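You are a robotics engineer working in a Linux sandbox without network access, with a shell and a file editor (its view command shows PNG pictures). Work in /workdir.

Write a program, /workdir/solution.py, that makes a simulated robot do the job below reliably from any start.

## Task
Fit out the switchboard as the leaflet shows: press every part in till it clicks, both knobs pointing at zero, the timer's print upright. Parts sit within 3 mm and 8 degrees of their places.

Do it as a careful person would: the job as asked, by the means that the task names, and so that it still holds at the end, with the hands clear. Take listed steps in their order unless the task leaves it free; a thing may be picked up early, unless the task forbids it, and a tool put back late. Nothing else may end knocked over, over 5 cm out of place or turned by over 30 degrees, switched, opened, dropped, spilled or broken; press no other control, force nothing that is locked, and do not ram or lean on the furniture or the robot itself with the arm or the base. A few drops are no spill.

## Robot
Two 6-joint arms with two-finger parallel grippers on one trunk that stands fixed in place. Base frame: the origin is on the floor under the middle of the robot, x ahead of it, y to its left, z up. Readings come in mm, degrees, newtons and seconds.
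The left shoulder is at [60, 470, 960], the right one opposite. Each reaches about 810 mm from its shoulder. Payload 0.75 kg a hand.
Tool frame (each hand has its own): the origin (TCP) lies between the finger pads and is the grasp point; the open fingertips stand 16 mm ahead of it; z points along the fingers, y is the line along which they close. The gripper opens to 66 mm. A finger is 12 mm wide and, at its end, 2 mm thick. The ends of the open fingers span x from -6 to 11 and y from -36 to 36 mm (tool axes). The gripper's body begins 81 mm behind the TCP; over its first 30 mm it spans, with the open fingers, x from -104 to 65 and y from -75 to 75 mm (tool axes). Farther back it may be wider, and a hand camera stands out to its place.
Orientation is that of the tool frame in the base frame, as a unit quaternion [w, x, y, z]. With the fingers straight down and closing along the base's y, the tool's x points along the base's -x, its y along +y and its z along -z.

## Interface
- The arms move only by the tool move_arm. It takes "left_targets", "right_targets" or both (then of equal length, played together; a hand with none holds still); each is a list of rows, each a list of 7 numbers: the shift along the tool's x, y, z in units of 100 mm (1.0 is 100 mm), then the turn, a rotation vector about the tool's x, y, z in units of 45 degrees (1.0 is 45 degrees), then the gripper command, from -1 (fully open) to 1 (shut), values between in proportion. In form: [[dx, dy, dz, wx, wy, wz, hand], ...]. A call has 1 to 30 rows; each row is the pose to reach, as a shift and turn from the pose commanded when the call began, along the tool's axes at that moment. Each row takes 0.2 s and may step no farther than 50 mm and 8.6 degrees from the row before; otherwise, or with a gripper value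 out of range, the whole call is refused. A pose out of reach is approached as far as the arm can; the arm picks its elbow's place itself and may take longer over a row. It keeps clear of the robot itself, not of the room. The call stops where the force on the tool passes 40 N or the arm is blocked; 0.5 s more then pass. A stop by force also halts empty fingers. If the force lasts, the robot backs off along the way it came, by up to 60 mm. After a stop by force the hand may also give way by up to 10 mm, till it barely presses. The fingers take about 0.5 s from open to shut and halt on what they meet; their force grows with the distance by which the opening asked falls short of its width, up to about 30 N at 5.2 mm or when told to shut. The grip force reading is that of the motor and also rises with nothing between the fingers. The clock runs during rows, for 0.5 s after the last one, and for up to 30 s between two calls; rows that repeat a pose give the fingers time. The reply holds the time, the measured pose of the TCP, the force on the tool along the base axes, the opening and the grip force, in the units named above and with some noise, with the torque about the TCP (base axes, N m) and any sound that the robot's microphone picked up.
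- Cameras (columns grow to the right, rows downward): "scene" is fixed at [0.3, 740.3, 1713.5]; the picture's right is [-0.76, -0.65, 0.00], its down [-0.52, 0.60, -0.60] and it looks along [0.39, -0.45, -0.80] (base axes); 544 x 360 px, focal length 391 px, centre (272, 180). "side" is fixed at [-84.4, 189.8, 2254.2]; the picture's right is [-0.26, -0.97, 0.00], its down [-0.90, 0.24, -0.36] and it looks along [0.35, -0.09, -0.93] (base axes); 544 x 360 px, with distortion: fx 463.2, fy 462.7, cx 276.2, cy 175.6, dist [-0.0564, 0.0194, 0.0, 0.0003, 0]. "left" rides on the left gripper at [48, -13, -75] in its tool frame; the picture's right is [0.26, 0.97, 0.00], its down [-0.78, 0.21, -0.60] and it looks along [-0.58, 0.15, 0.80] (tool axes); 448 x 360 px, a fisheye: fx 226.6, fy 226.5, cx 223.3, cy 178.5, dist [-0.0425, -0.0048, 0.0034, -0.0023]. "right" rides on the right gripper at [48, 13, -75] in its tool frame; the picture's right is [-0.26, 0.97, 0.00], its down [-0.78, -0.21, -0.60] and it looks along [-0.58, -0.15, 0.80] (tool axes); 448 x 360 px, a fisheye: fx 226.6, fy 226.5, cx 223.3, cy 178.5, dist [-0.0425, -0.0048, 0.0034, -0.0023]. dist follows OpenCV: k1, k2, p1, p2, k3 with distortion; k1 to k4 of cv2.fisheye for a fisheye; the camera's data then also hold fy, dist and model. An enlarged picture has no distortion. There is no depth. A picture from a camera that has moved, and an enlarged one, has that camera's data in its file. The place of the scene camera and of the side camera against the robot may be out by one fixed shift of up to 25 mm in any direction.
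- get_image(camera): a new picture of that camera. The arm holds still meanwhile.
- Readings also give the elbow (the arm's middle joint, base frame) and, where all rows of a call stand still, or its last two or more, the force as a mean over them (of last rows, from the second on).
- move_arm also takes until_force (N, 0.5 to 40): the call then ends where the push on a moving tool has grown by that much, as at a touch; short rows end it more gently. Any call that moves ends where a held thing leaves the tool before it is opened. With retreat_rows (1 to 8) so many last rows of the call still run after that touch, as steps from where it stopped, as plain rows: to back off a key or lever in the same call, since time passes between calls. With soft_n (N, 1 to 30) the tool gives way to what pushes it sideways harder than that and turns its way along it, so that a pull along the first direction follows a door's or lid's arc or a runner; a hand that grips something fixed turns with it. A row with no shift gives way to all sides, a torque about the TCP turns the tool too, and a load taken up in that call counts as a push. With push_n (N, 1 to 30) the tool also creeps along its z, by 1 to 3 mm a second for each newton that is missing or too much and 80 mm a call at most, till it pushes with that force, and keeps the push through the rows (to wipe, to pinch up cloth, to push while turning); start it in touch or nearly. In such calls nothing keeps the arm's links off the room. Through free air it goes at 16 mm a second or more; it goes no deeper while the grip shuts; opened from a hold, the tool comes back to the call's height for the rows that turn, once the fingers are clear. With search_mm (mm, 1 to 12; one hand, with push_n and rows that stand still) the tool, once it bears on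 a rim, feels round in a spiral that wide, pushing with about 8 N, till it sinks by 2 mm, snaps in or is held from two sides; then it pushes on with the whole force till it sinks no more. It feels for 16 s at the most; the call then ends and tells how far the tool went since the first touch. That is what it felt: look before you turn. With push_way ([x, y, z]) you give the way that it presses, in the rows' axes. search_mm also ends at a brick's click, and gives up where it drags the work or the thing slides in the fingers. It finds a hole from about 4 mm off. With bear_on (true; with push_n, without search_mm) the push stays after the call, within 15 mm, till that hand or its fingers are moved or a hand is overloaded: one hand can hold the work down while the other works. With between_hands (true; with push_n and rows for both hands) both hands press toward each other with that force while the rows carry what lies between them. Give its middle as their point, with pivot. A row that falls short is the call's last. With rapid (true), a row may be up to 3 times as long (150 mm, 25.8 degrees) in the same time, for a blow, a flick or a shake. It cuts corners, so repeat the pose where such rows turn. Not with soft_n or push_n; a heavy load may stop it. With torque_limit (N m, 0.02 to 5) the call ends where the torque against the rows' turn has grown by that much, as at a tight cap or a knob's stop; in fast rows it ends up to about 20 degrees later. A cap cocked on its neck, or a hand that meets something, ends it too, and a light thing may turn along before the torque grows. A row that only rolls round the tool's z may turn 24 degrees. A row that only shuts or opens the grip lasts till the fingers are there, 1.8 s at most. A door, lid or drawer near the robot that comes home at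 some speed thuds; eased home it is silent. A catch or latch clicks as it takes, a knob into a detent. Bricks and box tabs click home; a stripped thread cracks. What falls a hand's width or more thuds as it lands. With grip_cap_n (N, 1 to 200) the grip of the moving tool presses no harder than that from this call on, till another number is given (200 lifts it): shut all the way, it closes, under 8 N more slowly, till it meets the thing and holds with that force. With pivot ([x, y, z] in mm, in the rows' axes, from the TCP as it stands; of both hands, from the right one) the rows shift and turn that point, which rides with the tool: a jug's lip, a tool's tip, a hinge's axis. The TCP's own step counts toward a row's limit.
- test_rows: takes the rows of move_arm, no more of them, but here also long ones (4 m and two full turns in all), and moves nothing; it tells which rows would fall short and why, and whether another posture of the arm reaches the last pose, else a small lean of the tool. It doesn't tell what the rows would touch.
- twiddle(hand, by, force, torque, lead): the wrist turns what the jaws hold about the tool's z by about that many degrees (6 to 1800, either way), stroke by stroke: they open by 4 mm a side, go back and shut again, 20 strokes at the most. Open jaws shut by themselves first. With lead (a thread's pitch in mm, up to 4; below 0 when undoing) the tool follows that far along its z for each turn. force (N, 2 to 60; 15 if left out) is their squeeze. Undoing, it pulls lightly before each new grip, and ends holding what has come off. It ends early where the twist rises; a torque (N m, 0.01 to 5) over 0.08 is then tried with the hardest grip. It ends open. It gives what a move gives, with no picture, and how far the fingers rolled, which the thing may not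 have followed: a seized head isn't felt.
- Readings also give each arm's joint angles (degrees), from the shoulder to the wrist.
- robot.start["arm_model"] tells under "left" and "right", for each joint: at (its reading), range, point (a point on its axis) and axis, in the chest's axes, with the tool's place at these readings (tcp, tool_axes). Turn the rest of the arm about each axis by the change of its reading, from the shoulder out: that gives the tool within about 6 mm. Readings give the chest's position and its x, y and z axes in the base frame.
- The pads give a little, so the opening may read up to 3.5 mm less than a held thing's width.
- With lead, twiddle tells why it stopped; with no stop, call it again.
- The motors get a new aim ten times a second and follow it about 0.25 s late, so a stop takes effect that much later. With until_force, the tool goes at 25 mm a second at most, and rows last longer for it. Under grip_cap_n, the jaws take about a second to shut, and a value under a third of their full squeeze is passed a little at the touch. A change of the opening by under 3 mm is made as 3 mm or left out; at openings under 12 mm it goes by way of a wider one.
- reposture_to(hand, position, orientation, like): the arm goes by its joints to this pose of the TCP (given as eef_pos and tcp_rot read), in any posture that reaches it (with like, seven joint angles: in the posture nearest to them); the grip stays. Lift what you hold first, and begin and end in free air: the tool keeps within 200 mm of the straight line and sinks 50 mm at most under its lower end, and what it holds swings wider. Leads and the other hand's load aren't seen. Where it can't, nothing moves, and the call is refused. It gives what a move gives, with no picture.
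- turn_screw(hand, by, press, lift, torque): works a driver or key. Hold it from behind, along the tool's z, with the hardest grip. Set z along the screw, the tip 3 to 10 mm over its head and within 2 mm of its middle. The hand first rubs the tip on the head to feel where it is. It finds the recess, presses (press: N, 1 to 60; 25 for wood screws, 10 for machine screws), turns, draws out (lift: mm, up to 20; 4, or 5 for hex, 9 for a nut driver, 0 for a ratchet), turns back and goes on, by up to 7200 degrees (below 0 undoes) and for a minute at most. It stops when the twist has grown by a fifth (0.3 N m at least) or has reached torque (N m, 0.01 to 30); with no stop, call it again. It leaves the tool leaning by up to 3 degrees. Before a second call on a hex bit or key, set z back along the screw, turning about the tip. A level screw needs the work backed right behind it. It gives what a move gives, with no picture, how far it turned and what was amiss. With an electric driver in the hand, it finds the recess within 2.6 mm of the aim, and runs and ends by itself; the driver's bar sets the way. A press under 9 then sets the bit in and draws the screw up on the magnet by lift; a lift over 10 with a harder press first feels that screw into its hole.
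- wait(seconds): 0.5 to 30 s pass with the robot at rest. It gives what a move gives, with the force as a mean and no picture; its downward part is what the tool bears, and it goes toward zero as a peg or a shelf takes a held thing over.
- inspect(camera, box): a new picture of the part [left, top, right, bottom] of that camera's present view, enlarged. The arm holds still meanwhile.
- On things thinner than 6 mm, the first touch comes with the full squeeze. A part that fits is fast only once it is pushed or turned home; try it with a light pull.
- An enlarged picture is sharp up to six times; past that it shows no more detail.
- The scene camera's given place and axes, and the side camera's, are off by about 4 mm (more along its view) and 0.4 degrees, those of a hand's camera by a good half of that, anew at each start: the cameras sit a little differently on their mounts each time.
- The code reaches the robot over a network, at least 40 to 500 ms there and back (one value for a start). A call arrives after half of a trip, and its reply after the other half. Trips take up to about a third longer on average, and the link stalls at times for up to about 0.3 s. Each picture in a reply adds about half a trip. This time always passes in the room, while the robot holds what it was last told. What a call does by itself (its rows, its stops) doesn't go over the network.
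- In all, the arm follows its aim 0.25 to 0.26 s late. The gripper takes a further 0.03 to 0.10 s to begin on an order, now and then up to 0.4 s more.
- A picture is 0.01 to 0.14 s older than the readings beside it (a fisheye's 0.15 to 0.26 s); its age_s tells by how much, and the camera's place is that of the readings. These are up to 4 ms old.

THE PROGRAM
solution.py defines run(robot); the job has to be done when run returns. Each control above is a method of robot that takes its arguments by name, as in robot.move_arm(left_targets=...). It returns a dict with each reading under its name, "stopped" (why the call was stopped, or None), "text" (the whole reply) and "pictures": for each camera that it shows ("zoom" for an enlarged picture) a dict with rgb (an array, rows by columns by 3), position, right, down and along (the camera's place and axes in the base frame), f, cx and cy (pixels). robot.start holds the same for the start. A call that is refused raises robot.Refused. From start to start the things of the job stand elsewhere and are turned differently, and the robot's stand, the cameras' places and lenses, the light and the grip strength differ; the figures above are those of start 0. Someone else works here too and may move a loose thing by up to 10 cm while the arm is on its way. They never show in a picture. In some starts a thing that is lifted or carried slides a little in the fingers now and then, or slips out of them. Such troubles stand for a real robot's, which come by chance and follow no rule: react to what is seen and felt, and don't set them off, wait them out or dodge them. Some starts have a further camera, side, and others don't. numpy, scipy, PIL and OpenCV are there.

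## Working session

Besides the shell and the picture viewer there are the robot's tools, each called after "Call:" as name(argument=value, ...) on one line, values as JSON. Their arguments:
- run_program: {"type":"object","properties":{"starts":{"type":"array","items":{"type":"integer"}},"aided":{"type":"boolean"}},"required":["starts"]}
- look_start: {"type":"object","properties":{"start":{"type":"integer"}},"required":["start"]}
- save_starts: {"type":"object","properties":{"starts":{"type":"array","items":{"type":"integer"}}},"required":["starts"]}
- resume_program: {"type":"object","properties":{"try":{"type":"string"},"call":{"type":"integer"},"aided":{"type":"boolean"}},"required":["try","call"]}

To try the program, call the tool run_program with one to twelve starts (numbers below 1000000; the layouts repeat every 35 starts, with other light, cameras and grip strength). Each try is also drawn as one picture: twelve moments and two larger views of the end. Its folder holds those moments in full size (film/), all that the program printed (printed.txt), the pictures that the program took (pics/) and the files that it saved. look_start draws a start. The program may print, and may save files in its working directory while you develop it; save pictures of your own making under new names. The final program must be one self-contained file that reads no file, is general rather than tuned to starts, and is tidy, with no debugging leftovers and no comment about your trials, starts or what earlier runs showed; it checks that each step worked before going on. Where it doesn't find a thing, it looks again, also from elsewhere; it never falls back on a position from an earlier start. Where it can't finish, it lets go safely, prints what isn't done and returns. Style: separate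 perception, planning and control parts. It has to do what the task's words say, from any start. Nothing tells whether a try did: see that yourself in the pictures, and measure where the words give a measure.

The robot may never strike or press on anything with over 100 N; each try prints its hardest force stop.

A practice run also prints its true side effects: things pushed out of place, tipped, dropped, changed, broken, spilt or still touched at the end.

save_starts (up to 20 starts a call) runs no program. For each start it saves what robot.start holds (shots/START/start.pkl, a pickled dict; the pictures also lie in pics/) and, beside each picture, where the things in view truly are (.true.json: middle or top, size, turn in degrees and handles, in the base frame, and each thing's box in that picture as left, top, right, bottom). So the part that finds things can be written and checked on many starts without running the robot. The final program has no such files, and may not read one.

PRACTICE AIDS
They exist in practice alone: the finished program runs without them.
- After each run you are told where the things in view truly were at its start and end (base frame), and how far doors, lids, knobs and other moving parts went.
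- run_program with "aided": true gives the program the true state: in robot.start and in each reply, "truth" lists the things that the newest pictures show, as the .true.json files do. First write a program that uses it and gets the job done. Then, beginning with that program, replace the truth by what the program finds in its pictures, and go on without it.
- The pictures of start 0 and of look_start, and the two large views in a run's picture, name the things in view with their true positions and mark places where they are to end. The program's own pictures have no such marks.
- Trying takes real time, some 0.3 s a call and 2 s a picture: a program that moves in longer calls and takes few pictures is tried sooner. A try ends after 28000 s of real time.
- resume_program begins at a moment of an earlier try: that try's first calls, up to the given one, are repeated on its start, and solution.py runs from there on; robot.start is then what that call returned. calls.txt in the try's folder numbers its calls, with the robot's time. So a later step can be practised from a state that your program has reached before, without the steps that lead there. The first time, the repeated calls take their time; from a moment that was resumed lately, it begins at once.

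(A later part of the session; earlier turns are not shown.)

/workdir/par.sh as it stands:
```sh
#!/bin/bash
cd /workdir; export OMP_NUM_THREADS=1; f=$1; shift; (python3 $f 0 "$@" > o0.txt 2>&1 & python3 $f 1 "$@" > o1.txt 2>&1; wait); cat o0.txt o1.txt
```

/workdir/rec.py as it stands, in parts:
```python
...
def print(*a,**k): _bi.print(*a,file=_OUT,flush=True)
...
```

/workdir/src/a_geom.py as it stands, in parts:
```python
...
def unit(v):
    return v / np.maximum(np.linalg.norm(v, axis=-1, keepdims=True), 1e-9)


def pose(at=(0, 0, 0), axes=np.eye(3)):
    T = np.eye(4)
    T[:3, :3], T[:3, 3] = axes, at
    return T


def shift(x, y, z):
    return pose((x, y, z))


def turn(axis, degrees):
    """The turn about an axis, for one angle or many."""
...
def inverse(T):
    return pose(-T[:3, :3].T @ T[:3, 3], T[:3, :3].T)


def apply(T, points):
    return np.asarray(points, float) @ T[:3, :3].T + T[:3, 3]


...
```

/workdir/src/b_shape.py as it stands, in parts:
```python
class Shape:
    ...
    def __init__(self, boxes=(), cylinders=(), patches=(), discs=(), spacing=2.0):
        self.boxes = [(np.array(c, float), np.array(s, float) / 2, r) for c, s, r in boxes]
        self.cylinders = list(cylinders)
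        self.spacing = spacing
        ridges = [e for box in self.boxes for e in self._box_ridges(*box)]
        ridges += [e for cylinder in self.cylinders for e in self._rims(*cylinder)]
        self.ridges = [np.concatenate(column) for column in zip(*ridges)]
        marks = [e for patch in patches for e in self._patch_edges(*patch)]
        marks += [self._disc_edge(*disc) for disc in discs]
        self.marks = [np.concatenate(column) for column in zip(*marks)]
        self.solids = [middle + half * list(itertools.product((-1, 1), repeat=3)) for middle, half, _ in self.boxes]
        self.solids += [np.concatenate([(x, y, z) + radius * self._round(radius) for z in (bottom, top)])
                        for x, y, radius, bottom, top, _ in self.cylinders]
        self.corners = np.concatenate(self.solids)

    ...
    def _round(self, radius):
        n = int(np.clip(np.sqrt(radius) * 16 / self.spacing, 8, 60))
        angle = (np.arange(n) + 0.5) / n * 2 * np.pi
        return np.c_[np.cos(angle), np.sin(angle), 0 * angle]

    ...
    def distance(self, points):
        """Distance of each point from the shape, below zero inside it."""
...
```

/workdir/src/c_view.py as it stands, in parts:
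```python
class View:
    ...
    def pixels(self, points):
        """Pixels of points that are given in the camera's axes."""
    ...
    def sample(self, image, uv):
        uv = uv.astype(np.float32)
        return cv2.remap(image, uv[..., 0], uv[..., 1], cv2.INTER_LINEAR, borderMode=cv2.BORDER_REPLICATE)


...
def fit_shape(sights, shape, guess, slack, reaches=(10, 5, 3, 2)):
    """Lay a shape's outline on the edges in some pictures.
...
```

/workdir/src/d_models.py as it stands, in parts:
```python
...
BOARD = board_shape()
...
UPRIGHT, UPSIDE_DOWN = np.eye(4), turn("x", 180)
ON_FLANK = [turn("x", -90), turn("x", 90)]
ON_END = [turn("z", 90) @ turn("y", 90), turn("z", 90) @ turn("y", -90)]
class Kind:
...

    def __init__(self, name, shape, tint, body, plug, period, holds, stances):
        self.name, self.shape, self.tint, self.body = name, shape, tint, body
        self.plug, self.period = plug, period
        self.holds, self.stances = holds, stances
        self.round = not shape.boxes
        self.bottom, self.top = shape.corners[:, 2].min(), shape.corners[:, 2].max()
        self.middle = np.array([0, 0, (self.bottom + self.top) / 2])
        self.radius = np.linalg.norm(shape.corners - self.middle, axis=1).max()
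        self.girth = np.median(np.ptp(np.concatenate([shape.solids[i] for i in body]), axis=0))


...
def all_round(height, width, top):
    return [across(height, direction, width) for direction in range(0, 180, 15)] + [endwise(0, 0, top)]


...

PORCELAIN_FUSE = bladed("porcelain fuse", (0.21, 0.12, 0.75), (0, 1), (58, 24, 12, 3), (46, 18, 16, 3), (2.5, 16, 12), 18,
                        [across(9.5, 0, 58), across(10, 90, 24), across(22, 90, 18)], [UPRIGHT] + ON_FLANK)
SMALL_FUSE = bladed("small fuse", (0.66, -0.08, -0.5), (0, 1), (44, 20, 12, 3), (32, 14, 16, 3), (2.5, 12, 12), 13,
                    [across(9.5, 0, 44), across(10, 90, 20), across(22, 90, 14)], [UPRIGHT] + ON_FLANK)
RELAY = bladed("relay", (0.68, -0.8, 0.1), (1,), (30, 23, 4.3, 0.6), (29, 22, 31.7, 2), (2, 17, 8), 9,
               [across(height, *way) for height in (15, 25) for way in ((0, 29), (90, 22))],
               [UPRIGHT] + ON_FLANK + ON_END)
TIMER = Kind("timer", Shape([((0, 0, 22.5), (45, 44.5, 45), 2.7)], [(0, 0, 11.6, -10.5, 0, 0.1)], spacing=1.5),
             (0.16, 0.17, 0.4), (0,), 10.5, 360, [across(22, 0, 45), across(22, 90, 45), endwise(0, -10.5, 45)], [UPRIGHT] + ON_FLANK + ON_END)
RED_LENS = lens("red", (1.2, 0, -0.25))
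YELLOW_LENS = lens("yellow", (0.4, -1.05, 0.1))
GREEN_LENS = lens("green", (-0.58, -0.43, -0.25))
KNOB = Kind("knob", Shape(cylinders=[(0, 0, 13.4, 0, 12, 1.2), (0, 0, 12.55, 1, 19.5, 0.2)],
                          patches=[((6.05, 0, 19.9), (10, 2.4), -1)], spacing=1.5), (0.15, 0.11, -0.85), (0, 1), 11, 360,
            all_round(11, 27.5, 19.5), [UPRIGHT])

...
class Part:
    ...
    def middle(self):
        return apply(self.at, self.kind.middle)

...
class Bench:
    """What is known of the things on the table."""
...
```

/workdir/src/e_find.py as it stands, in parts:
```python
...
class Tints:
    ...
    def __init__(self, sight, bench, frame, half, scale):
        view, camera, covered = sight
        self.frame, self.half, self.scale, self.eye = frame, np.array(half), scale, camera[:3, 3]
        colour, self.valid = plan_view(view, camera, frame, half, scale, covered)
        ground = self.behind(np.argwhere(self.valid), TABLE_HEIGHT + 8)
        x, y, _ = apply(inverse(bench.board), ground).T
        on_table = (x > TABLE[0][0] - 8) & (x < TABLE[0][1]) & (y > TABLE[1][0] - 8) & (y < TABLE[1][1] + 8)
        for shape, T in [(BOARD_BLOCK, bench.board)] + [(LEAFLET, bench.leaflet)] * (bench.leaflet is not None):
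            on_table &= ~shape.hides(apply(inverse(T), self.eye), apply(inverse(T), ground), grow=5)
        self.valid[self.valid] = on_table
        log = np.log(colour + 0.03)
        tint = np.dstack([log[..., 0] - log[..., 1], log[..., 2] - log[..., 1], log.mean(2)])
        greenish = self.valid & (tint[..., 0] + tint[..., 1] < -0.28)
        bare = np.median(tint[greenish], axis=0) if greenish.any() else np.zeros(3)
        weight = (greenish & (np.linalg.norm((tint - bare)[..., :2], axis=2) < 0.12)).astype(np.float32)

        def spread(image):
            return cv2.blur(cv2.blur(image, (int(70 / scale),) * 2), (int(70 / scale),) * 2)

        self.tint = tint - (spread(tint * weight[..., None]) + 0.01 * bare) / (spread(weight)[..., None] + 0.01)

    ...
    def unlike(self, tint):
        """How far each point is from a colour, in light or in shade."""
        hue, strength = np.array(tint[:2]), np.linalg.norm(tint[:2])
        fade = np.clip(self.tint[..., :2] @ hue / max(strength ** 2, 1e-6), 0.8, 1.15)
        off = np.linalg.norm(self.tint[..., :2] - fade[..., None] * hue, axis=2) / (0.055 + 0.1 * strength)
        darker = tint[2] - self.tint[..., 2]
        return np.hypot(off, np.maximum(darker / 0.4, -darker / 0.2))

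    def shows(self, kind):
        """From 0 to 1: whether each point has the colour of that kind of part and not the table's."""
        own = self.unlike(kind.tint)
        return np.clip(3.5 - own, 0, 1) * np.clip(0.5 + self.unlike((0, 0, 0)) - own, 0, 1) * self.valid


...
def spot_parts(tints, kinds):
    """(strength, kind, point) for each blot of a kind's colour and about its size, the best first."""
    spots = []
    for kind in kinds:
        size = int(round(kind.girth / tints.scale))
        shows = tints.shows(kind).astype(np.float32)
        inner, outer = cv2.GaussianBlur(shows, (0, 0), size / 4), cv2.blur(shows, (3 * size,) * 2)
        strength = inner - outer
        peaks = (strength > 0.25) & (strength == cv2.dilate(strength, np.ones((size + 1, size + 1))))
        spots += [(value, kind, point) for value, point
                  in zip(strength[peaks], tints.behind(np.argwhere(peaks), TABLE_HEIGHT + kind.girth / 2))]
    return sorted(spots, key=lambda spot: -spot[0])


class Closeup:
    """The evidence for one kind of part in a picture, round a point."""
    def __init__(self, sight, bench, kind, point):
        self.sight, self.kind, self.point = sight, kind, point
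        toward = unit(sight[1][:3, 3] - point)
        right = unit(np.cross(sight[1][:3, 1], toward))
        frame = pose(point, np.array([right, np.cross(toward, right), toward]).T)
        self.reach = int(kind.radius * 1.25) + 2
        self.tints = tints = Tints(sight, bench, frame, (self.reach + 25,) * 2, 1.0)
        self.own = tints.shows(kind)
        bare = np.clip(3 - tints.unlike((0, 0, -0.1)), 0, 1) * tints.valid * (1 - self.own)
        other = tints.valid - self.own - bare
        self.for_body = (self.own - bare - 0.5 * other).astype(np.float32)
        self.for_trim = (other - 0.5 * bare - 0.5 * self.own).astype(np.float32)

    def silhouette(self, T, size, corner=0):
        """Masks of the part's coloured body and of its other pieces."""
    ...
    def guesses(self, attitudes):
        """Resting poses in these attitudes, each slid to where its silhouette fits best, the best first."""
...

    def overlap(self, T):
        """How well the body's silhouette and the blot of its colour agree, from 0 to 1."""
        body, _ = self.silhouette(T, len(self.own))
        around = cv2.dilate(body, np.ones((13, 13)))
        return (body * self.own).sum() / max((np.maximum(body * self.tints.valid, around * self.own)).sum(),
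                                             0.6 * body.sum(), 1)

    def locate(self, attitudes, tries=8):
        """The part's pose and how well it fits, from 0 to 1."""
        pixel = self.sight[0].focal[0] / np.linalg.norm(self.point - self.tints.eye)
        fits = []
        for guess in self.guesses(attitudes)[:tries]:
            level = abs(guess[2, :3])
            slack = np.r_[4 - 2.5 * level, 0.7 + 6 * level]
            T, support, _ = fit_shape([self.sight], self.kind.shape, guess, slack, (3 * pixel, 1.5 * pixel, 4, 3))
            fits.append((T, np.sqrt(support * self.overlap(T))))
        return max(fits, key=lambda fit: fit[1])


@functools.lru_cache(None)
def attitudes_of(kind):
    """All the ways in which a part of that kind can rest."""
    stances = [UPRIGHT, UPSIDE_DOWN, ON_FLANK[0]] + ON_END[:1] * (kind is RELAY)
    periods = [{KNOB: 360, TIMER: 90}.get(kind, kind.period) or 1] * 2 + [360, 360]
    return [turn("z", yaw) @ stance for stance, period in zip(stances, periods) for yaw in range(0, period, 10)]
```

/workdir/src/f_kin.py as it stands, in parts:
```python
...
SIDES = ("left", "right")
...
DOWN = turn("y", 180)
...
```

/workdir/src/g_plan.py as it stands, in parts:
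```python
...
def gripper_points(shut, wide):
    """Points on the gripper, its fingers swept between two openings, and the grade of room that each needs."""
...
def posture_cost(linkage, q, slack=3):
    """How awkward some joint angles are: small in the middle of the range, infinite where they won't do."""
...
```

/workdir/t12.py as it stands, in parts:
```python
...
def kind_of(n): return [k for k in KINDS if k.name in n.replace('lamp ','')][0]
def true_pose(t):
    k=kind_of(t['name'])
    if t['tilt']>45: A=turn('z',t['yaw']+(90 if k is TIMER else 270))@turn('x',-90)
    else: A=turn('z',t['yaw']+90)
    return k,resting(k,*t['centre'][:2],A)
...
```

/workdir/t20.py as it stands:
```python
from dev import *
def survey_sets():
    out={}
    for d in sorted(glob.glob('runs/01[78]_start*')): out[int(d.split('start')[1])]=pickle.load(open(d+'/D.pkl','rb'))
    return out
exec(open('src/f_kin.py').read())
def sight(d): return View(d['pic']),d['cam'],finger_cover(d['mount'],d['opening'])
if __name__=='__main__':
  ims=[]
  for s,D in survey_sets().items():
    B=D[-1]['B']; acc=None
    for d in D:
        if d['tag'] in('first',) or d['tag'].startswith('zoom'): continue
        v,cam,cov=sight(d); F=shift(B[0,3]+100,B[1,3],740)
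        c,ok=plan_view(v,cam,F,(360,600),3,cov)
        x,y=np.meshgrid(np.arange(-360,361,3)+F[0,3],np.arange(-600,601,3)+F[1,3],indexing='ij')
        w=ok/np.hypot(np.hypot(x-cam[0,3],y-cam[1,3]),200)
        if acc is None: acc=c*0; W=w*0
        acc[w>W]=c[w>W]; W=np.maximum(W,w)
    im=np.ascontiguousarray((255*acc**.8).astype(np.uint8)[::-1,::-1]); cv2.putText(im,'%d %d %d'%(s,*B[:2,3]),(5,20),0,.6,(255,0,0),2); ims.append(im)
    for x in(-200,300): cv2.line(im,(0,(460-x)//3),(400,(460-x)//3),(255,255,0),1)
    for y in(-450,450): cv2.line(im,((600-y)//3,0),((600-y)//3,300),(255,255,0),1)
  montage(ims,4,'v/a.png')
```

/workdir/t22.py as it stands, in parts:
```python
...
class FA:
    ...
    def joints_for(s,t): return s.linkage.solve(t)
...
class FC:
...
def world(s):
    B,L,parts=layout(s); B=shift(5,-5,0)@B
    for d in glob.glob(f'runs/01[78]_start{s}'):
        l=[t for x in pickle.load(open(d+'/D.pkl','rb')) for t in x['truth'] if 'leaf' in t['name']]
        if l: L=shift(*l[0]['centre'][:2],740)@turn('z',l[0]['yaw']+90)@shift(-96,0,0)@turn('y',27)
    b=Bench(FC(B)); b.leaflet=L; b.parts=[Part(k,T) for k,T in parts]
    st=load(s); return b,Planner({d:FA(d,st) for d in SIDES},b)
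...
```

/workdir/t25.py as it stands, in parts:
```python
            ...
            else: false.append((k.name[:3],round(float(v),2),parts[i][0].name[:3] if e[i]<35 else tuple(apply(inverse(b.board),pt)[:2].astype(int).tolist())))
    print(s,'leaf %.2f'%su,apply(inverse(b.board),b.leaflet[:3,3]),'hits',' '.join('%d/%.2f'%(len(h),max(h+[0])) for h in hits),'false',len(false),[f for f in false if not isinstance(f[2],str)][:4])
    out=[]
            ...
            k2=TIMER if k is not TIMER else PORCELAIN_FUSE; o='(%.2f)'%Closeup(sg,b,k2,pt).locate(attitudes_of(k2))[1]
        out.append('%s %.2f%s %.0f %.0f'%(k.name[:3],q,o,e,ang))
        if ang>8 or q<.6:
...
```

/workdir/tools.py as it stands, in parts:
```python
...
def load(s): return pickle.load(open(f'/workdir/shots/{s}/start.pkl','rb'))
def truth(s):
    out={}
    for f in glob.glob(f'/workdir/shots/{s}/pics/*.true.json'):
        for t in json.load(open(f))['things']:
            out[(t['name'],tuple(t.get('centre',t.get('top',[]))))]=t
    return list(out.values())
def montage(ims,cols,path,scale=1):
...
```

View /workdir/v/a.png

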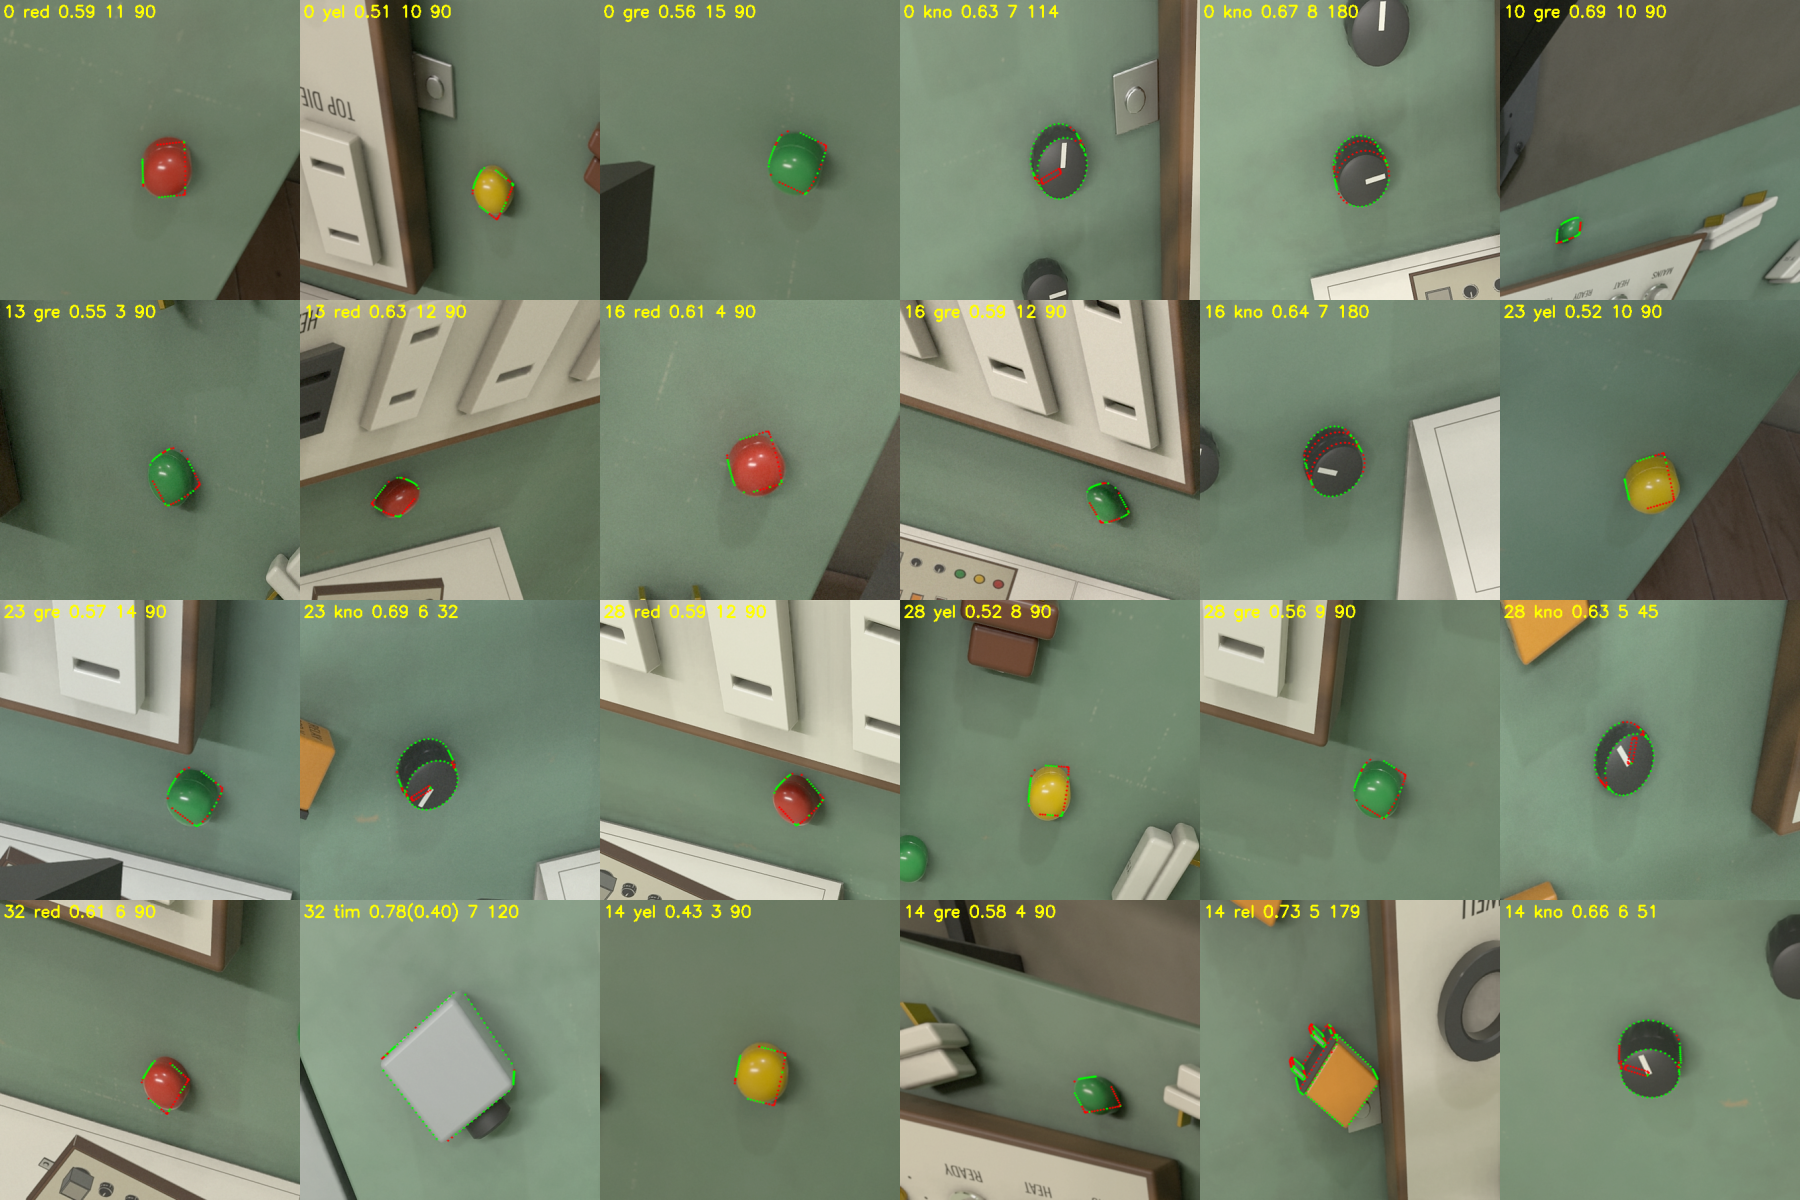

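```bash
cd /workdir && python3 - <<'E'
p='src/b_shape.py'; s=open(p).read()
s=s.replace('''        self.solids += [np.concatenate([(x, y, z) + radius * self._round(radius) for z in (bottom, top)])
                        for x, y, radius, bottom, top, _ in self.cylinders]
''','''        self.solids += [np.concatenate([(x, y, z) + (radius - less) * self._round(radius) for z, less in
                                        ((bottom, 0), (top - 0.6 * r, 0), (top, 0.6 * r))])
                        for x, y, radius, bottom, top, r in self.cylinders]
''')
open(p,'w').write(s)
p='src/e_find.py'; s=open(p).read()
s=s.replace("log = np.log(colour + 0.03)","log = np.log(colour + 0.12 * colour.mean(2, keepdims=True) + 0.01)")
s=s.replace('''        inner, outer = cv2.GaussianBlur(shows, (0, 0), size / 4), cv2.blur(shows, (3 * size,) * 2)
        strength = inner - outer
        peaks = (strength > 0.25)''','''        wide = (3 * size,) * 2
        around = cv2.blur(shows, wide) / (cv2.blur(tints.valid.astype(np.float32), wide) + 0.01)
        strength = cv2.GaussianBlur(shows, (0, 0), size / 4) - 1.5 * around
        peaks = (strength > 0.25)''')
a=s.index('    def overlap(self, T)')
s=s[:a]+'''    def overlap(self, T):
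        """How well the silhouette and the colours in the picture agree, from 0 to 1."""
        body, trim = self.silhouette(T, len(self.own))
        inside = body + trim
        agreed = (body * (self.own + 0.6 * self.other) + trim * (self.other + 0.3 * (self.bare + self.own))).sum()
        spilt = ((cv2.dilate(inside, np.ones((21, 21))) - inside) * (self.own + self.other)).sum()
        return agreed / (max((inside * self.tints.valid).sum(), 0.6 * inside.sum()) + spilt)

    def fit(self, guess):
        """The part's pose near a guess, and how well it fits, from 0 to 1."""
        level, pixel = abs(guess[2, :3]), self.sight[0].focal[0] / np.linalg.norm(self.point - self.tints.eye)
        slack = np.r_[4 - 2 * level, 0.7 + 6 * level]
        T, support, _ = fit_shape([self.sight], self.kind.shape, guess, slack, (3 * pixel, 1.5 * pixel, 4, 3))
        if self.kind.mark is not None:
            T = read_mark(self.sight, self.kind, T)[0]
            T, support, _ = fit_shape([self.sight], self.kind.shape, T, slack, (5, 3))
        return T, np.sqrt(support * self.overlap(T))

    def locate(self):
        """The same with no guess: the part may rest in any way."""
        fits = [(T, quality * likely) for attitudes, likely in attitudes_of(self.kind)
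                for T, quality in map(self.fit, self.guesses(attitudes)[:1 + len(attitudes) // 10])]
        return max(fits, key=lambda fit: fit[1])


@functools.lru_cache(None)
def attitudes_of(kind):
    """The ways in which a part of that kind can rest, by stance, each with a weight for how likely it is."""
    period = 10 if kind.round else 90 if kind is TIMER else 180
    stances = [(UPRIGHT, period, 1.0 if kind.round else 0.95), (UPSIDE_DOWN, period, 0.9),
               (ON_FLANK[0], 360, 0.9 if kind.round else 1.0)] + [(ON_END[0], 360, 0.95)] * (kind is RELAY)
    return [([turn("z", yaw) @ stance for yaw in range(0, span, 10)], likely) for stance, span, likely in stances]


def read_mark(sight, kind, T):
    """The part's pose, turned so that it agrees with the mark on its top face, and whether that was seen."""
    view, camera, covered = sight
    turns, light, dark = kind.mark
    if unit(apply(inverse(T), camera[:3, 3]) - light[0])[2] < 0.2:
        return T, False
    contrasts = []
    for angle in turns:
        points = [apply(inverse(camera) @ T @ turn("z", angle), spots) for spots in (light, dark)]
        if not all((view.shows(p) & ~covered(p)).all() for p in points):
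            return T, False
        tones = [view.sample(view.tone, view.pixels(p)[None]).mean() for p in points]
        contrasts.append(np.log((tones[0] + 0.01) / (tones[1] + 0.01)))
    if max(contrasts) < 0.3:
        return T, False
    return T @ turn("z", turns[np.argmax(contrasts)]), True
'''
s=s.replace('''        bare = np.clip(3 - tints.unlike((0, 0, -0.1)), 0, 1) * tints.valid * (1 - self.own)
        other = tints.valid - self.own - bare
        self.for_body = (self.own - bare - 0.5 * other).astype(np.float32)
        self.for_trim = (other - 0.5 * bare - 0.5 * self.own).astype(np.float32)
''','''        self.bare = np.clip(3 - tints.unlike((0, 0, -0.1)), 0, 1) * tints.valid * (1 - self.own)
        self.other = tints.valid - self.own - self.bare
        self.for_body = (self.own - self.bare - 0.3 * self.other).astype(np.float32)
        self.for_trim = (self.other - 0.5 * self.bare - 0.5 * self.own).astype(np.float32)
''')
open(p,'w').write(s)
p='src/d_models.py'; s=open(p).read()
s=s.replace("plug, period, holds, stances):\n        self.name","plug, period, holds, stances, mark=None):\n        self.name").replace("self.holds, self.stances = holds, stances","self.holds, self.stances, self.mark = holds, stances, mark")
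s=s.replace("all_round(11, 27.5, 19.5), [UPRIGHT])","all_round(11, 27.5, 19.5), [UPRIGHT],\n            (range(0, 360, 3), [(x, 0, 19.9) for x in range(3, 11)], [(-x, 0, 19.9) for x in range(3, 11)]))")
open(p,'w').write(s)
E
sed -i 's/\.locate(attitudes_of(k2\?))/.locate()/g' t25.py
OMP_NUM_THREADS=1 python3 t24.py | tail -9
```

```text
0 0.77 [ 712.56 -119.83  875.12] yaw -93.0 lean 26.8 ([738.0, -131.0, 873.0], -94.0) [137.74 -70.73 -37.08] 0.5sTraceback (most recent call last):
  File "/workdir/t24.py", line 14, in <module>
    p=whole_table(sight(d),b); stats.setdefault('bare',[]).append(p.bare)
                                                                  ^^^^^^
AttributeError: 'Tints' object has no attribute 'bare'
```

```bash
cd /workdir && cat > t24.py <<'E'
from t20 import *
from t22 import FC
import t12,time
for n in ('KINDS','TIMER'): setattr(t12,n,globals()[n])
from t12 import true_pose,kind_of
S=survey_sets(); stats={}
for s,D in S.items():
    b=Bench(FC(D[-1]['B'])); parts=[true_pose(t) for t in truth(s) if 'leaf' not in t['name']]
    for d in D:
        if not d['tag'].startswith('zoom'): continue
        b.calibration.B=d['B']
        k=kind_of(d['tag']); sg=sight(d); cs=[(sg[0].pixels(apply(inverse(sg[1]),[T[:3,3]]))[0],T) for kk,T in parts if kk is k]
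        T0=min(cs,key=lambda c:np.linalg.norm(c[0]-224))[1]; C=Closeup(sg,b,k,apply(T0,k.middle))
        T,q=C.fit(C.guesses([pose(axes=T0[:3,:3])])[0])
        if q<.5: continue
        body,trim=C.silhouette(T,len(C.own)); m=(cv2.erode(body,np.ones((3,3)))>0)&C.tints.valid
        stats.setdefault(k.name,[]).append(C.tints.tint[m][::max(1,m.sum()//200)])
        stats.setdefault('table',[]).append(C.tints.tint[(cv2.dilate(body+trim,np.ones((21,21)))>cv2.dilate(body+trim,np.ones((5,5))))&C.tints.valid][::30])
for k,v in stats.items(): print('%15s'%k,len(v),*[np.percentile(np.concatenate(v),q,axis=0) for q in (3,15,50,85,97)])
E
OMP_NUM_THREADS=1 python3 t24.py
```

```text
 porcelain fuse 28 [ 0.09 -0.03 -0.24] [0.17 0.06 0.32] [0.21 0.1  0.78] [0.22 0.12 0.83] [0.23 0.13 0.93]
          table 152 [-0.02 -0.03 -0.4 ] [-0.01 -0.01 -0.12] [ 0.    0.   -0.02] [0.02 0.01 0.04] [0.04 0.03 0.1 ]
     small fuse 14 [ 0.16 -0.31 -1.35] [ 0.37 -0.19 -0.91] [ 0.63 -0.11 -0.55] [ 0.72  0.   -0.35] [0.78 0.13 0.17]
       red lens 14 [ 0.64 -0.17 -1.15] [ 1.01 -0.11 -0.71] [ 1.31 -0.06 -0.44] [ 1.45  0.01 -0.22] [1.55 0.13 0.17]
    yellow lens 14 [ 0.3  -1.8  -0.71] [ 0.37 -1.62 -0.34] [ 0.4  -1.31 -0.06] [ 0.42 -0.9   0.14] [ 0.44 -0.49  0.47]
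     green lens 12 [-0.91 -0.67 -1.39] [-0.85 -0.59 -0.86] [-0.73 -0.54 -0.45] [-0.52 -0.41 -0.24] [-0.25 -0.2   0.14]
          relay 28 [ 0.43 -0.85 -0.55] [ 0.59 -0.77 -0.16] [ 0.66 -0.69  0.09] [ 0.68 -0.51  0.17] [ 0.69 -0.29  0.25]
          timer 14 [ 0.03  0.02 -0.43] [0.13 0.13 0.13] [0.15 0.15 0.39] [0.16 0.17 0.43] [0.17 0.17 0.47]
           knob 28 [ 0.02 -0.01 -1.29] [ 0.08  0.06 -1.03] [ 0.17  0.11 -0.74] [ 0.19  0.15 -0.44] [0.21 0.17 0.63]
```

```bash
cd /workdir && python3 - <<'E'
p='src/d_models.py'; s=open(p).read()
for a,b in (("(0.21, 0.12, 0.75)","(0.21, 0.1, 0.72)"),("(0.66, -0.08, -0.5)","(0.63, -0.11, -0.5)"),("(0.68, -0.8, 0.1)","(0.66, -0.69, 0.08)"),("(0.16, 0.17, 0.4)","(0.15, 0.15, 0.35)"),("(0.15, 0.11, -0.85)","(0.17, 0.11, -0.75)"),("(1.2, 0, -0.25)","(1.3, -0.06, -0.3)"),("(0.4, -1.05, 0.1)","(0.4, -1.3, 0.05)"),("(-0.58, -0.43, -0.25)","(-0.73, -0.54, -0.3)")): 
    assert a in s; s=s.replace(a,b)
open(p,'w').write(s)
p='src/e_find.py'; s=open(p).read()
s=s.replace("1e-6), 0.8, 1.15)","1e-6), 0.75, 1.25)")
open(p,'w').write(s)
E
sed -i "s/out.append('%s %.2f%s %.0f %.0f'%(k.name\[:3\],q,o,e,ang))/out.append('%s %.2f%s%s'%(k.name[:3],q,o,' ANG %.0f'%ang if ang>6 else ''))/; s/'false',len(false),\[f for f in false if not isinstance(f\[2\],str)\]\[:4\]/'false',[f for f in false if not isinstance(f[2],str) and f[1]>.45][:3]/; s/'%d\/%.2f'%(len(h),max(h+\[0\]))/'%.2f'%max(h+[0])/; s/'leaf %.2f'%su,apply(inverse(b.board),b.leaflet\[:3,3\]),//; s/        k=kind_of(d\['tag'\]); sg/        b.calibration.B=d['B']; k=kind_of(d['tag']); sg/" t25.py
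./par.sh t25.py; python3 -c "
from tools import *
montage(sum((pickle.load(open(f'bad{i}.pkl','rb')) for i in (0,1)),[])[:18],6,'v/a.png')"
```

```text
0 hits 0.57 0.59 0.67 0.72 0.69 0.74 0.74 0.72 0.73 0.56 0.69 false [('por', 0.5, (-1, 191)), ('por', 0.51, (-6, -185))]
     por 0.85(0.30) | por 0.76(0.31) | sma 0.77 | red 0.88 | yel 0.86 | gre 0.79 | rel 0.87 | tim 0.84(0.32) | rel 0.85 | kno 0.78 | kno 0.82 6s
10 hits 0.58 0.61 0.62 0.74 0.74 0.69 0.75 0.75 0.73 0.68 0.63 false [('por', 0.55, (-8, -185)), ('tim', 0.5, (278, -118)), ('por', 0.49, (296, -115))]
     por 0.80(0.24) | por 0.78(0.30) | sma 0.69 | red 0.92 | yel 0.88 | rel 0.82 | gre 0.83 | rel 0.82 | tim 0.77(0.38) | kno 0.75 | kno 0.78 5s
13 hits 0.56 0.59 0.65 0.72 0.74 0.71 0.68 0.74 0.75 0.50 0.70 false [('por', 0.53, (-7, 190)), ('por', 0.58, (-6, -185))]
     por 0.81(0.29) | yel 0.82 | por 0.85(0.32) | gre 0.80 | sma 0.80 | rel 0.83 | rel 0.82 | tim 0.78(0.36) | red 0.86 | kno 0.76 | kno 0.79 4s
16 hits 0.56 0.57 0.66 0.74 0.73 0.68 0.75 0.73 0.70 0.70 0.63 false [('por', 0.57, (0, 193)), ('por', 0.53, (-3, -185)), ('por', 0.49, (379, -153))]
     por 0.85(0.32) | por 0.74(0.38) | red 0.88 | yel 0.88 | sma 0.78 | gre 0.76 | rel 0.81 | rel 0.77 | tim 0.71(0.28) | kno 0.79 | kno 0.80 5s
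23 hits 0.60 0.53 0.67 0.70 0.70 0.68 0.75 0.67 0.72 0.71 0.71 false [('por', 0.5, (114, 329)), ('tim', 0.5, (-16, -262)), ('por', 0.65, (-1, 195))]
     por 0.79(0.38) | sma 0.74 | red 0.86 | por 0.87(0.23) | yel 0.87 | gre 0.80 | rel 0.82 | tim 0.86(0.36) | rel 0.87 | kno 0.82 | kno 0.81 4s
28 hits 0.58 0.54 0.67 0.70 0.70 0.70 0.69 0.74 0.72 0.67 0.63 false [('kno', 0.46, (-107, -235)), ('tim', 0.5, (340, 106)), ('por', 0.53, (-3, -189))]
     por 0.82(0.33) | sma 0.78 | por 0.86(0.25) | red 0.86 | yel 0.92 | gre 0.81 | rel 0.83 | tim 0.79(0.31) | rel 0.81 | kno 0.77 | kno 0.78 4s
32 hits 0.58 0.57 0.69 0.58 0.74 0.74 0.73 0.73 0.74 0.67 0.70 false [('por', 0.52, (-2, 185)), ('por', 0.52, (-2, -185)), ('por', 0.49, (382, -185))]
     por 0.83(0.29) | sma 0.74 | yel 0.91 | por 0.89(0.41) | rel 0.73 | red 0.89 | gre 0.83 | rel 0.81 | tim 0.77(0.34) | kno 0.81 | kno 0.78 4s
14 hits 0.49 0.56 0.66 0.73 0.65 0.72 0.74 0.75 0.70 0.65 0.69 false [('por', 0.52, (0, 196)), ('tim', 0.55, (326, -85))]
     por 0.78(0.29) | red 0.85 | yel 0.86 | gre 0.74 | sma 0.77 | por 0.84(0.34) | rel 0.78 | rel 0.69 ANG 179 | tim 0.73(0.30) | kno 0.77 | kno 0.77 6s
12 hits 0.57 0.57 0.60 0.71 0.72 0.73 0.75 0.68 0.72 0.50 0.64 false [('yel', 0.65, (170, -223)), ('kno', 0.57, (159, -145)), ('kno', 0.64, (33, -318))]
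     por 0.82(0.32) | por 0.86(0.33) | sma 0.55 | red 0.88 | yel 0.35 ANG 90 | tim 0.67(0.30) | kno 0.77 | rel 0.83 | rel 0.85 | kno 0.79 5s
15 hits 0.56 0.47 0.68 0.72 0.73 0.62 0.75 0.73 0.74 0.69 0.71 false [('tim', 0.46, (356, 222)), ('por', 0.51, (1, 195)), ('por', 0.57, (-5, -185))]
     sma 0.77 | gre 0.78 | por 0.79(0.31) | por 0.82(0.29) | red 0.90 | rel 0.80 | tim 0.60(0.32) | yel 0.82 | rel 0.84 | kno 0.77 | kno 0.77 4s
2 hits 0.58 0.55 0.65 0.74 0.73 0.73 0.75 0.75 0.75 0.67 0.71 false [('por', 0.57, (-3, 188)), ('por', 0.47, (380, 123)), ('por', 0.48, (-6, -186))]
     por 0.68(0.39) | red 0.86 | yel 0.64 | gre 0.80 | por 0.90(0.40) | sma 0.81 | rel 0.76 | tim 0.80(0.33) | rel 0.84 | kno 0.78 | kno 0.78 5s
26 hits 0.60 0.56 0.66 0.64 0.72 0.74 0.73 0.71 0.75 0.63 0.73 false [('por', 0.52, (-8, 185)), ('por', 0.49, (-5, -185))]
     por 0.85(0.29) | por 0.72(0.34) | red 0.85 | gre 0.81 | sma 0.81 | yel 0.85 | rel 0.87 | tim 0.84(0.32) | kno 0.79 | kno 0.81 | rel 0.89 5s
31 hits 0.58 0.56 0.68 0.69 0.72 0.73 0.74 0.74 0.73 0.62 0.71 false [('rel', 0.61, (104, -245)), ('yel', 0.57, (106, -248)), ('por', 0.51, (146, 337))]
     por 0.87(0.32) | sma 0.80 | red 0.86 | yel 0.85 | gre 0.00 | por 0.89(0.29) | rel 0.74 | tim 0.82(0.32) | rel 0.83 | kno 0.77 | kno 0.77 5s
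7 hits 0.58 0.58 0.68 0.73 0.61 0.71 0.75 0.70 0.75 0.64 0.54 false [('por', 0.53, (-6, 189)), ('por', 0.53, (-6, -185)), ('tim', 0.48, (346, -103))]
     por 0.77(0.31) | sma 0.67 | gre 0.78 | red 0.85 | yel 0.86 | por 0.82(0.35) | tim 0.69(0.33) | kno 0.77 | kno 0.74 | rel 0.81 | rel 0.85 4s
```

View /workdir/v/a.png

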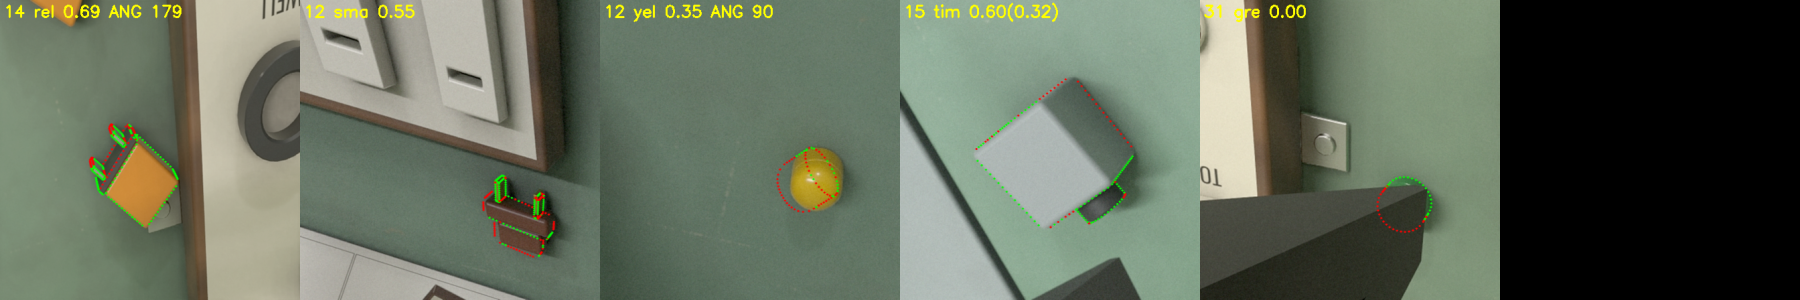

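```bash
cd /workdir && cat > t26.py <<'E'
from t22 import *
cases=[(1,'knob',(185,-158)),(7,'yellow',(143,167)),(8,'yellow',(144,-25)),(13,'red',(153,71)),(15,'porc',(140,207)),(18,'porc',(150,152)),(19,'knob',(158,-126)),(20,'relay',(147,62)),(21,'green',(155,12)),(26,'relay',(172,-86)),(27,'relay',(163,-127)),(32,'relay',(132,-80))]
for s,n,rel in cases[int(sys.argv[1])::2]:
    b,P=world(s); p=min([p for p in b.parts if n in p.kind.name],key=lambda p:np.linalg.norm(apply(inverse(b.board),p.middle)[:2]-rel))
    C=apply(p.at,p.kind.shape.corners); top=C[:,2].max(); out=[]
    for mode in('pinch','top','side'):
        best=(-99,)
        for side in SIDES:
            a=P.arms[side]; g=np.sign(a.linkage.shoulder[1])
            par=np.array(list(itertools.product(range(-110,111,10),range(10,71,5),(0,180) if mode=='pinch' else range(0,360,30))))
            R=turn('z',par[:,0])@turn('y',-par[:,1])@DOWN@turn('z',par[:,2])
            tip=p.middle.copy(); tip[2]={'pinch':top-8,'top':top,'side':740+9}[mode]
            if mode=='side': tip[1]-=g*(np.ptp(C[:,1])/2+8)
            tl=pose(tip)@R@shift(-2.5,0,-16); ok=np.isfinite(posture_cost(a.linkage,a.joints_for(tl),slack=1))
            for T,pp in zip(tl[ok],par[ok]):
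                w=np.ptp(C@T[:3,1])+8 if mode=='pinch' else 0
                if w>66: continue
                X=apply(T,gripper_points(round(w),round(w))[0]); d=min(BOARD.distance(apply(inverse(b.board),X)).min(),X[:,2].min()-740+3)
                if d>best[0]: best=(round(float(d),1),side[0],*pp.tolist())
        out.append(f'{mode} {best}')
    print(s,n,rel,*out,flush=True)
E
./par.sh t26.py | sort -n
```

```text
1 knob (185, -158) pinch (12.4, 'r', 20, 25, 0) top (21.9, 'r', 20, 25, 90) side (11.2, 'r', 50, 30, 270)
7 yellow (143, 167) pinch (2.2, 'l', -70, 50, 0) top (18.1, 'l', -70, 45, 270) side (1.3, 'l', -60, 45, 90)
8 yellow (144, -25) pinch (5.0, 'r', 0, 25, 180) top (16.8, 'r', 70, 25, 60) side (10.1, 'r', 70, 30, 240)
13 red (153, 71) pinch (5.8, 'r', 0, 30, 180) top (20.6, 'r', 70, 25, 240) side (10.1, 'r', 60, 30, 240)
15 porc (140, 207) pinch (15.5, 'l', -60, 45, 180) top (26.0, 'l', -20, 40, 270) side (-0.6, 'l', -30, 55, 0)
18 porc (150, 152) pinch (7.1, 'l', 0, 30, 180) top (21.2, 'l', -70, 35, 300) side (6.0, 'l', -40, 30, 150)
19 knob (158, -126) pinch (10.0, 'r', 0, 30, 180) top (20.9, 'r', 60, 25, 240) side (10.5, 'r', 70, 35, 270)
20 relay (147, 62) pinch (-4.4, 'l', -30, 35, 180) top (9.5, 'l', -50, 35, 150) side (-15.6, 'l', -50, 50, 90)
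21 green (155, 12) pinch (2.6, 'l', -10, 30, 180) top (19.2, 'l', -40, 25, 150) side (5.7, 'l', -40, 30, 150)
26 relay (172, -86) pinch (3.4, 'r', 30, 35, 0) top (22.1, 'r', 50, 35, 240) side (-8.9, 'r', 40, 45, 150)
27 relay (163, -127) pinch (10.1, 'r', 10, 30, 180) top (23.5, 'r', 40, 30, 30) side (6.5, 'r', 60, 45, 210)
32 relay (132, -80) pinch (-1.7, 'l', 0, 30, 180) top (9.2, 'l', -90, 30, 90) side (0.5, 'l', -80, 35, 30)
```

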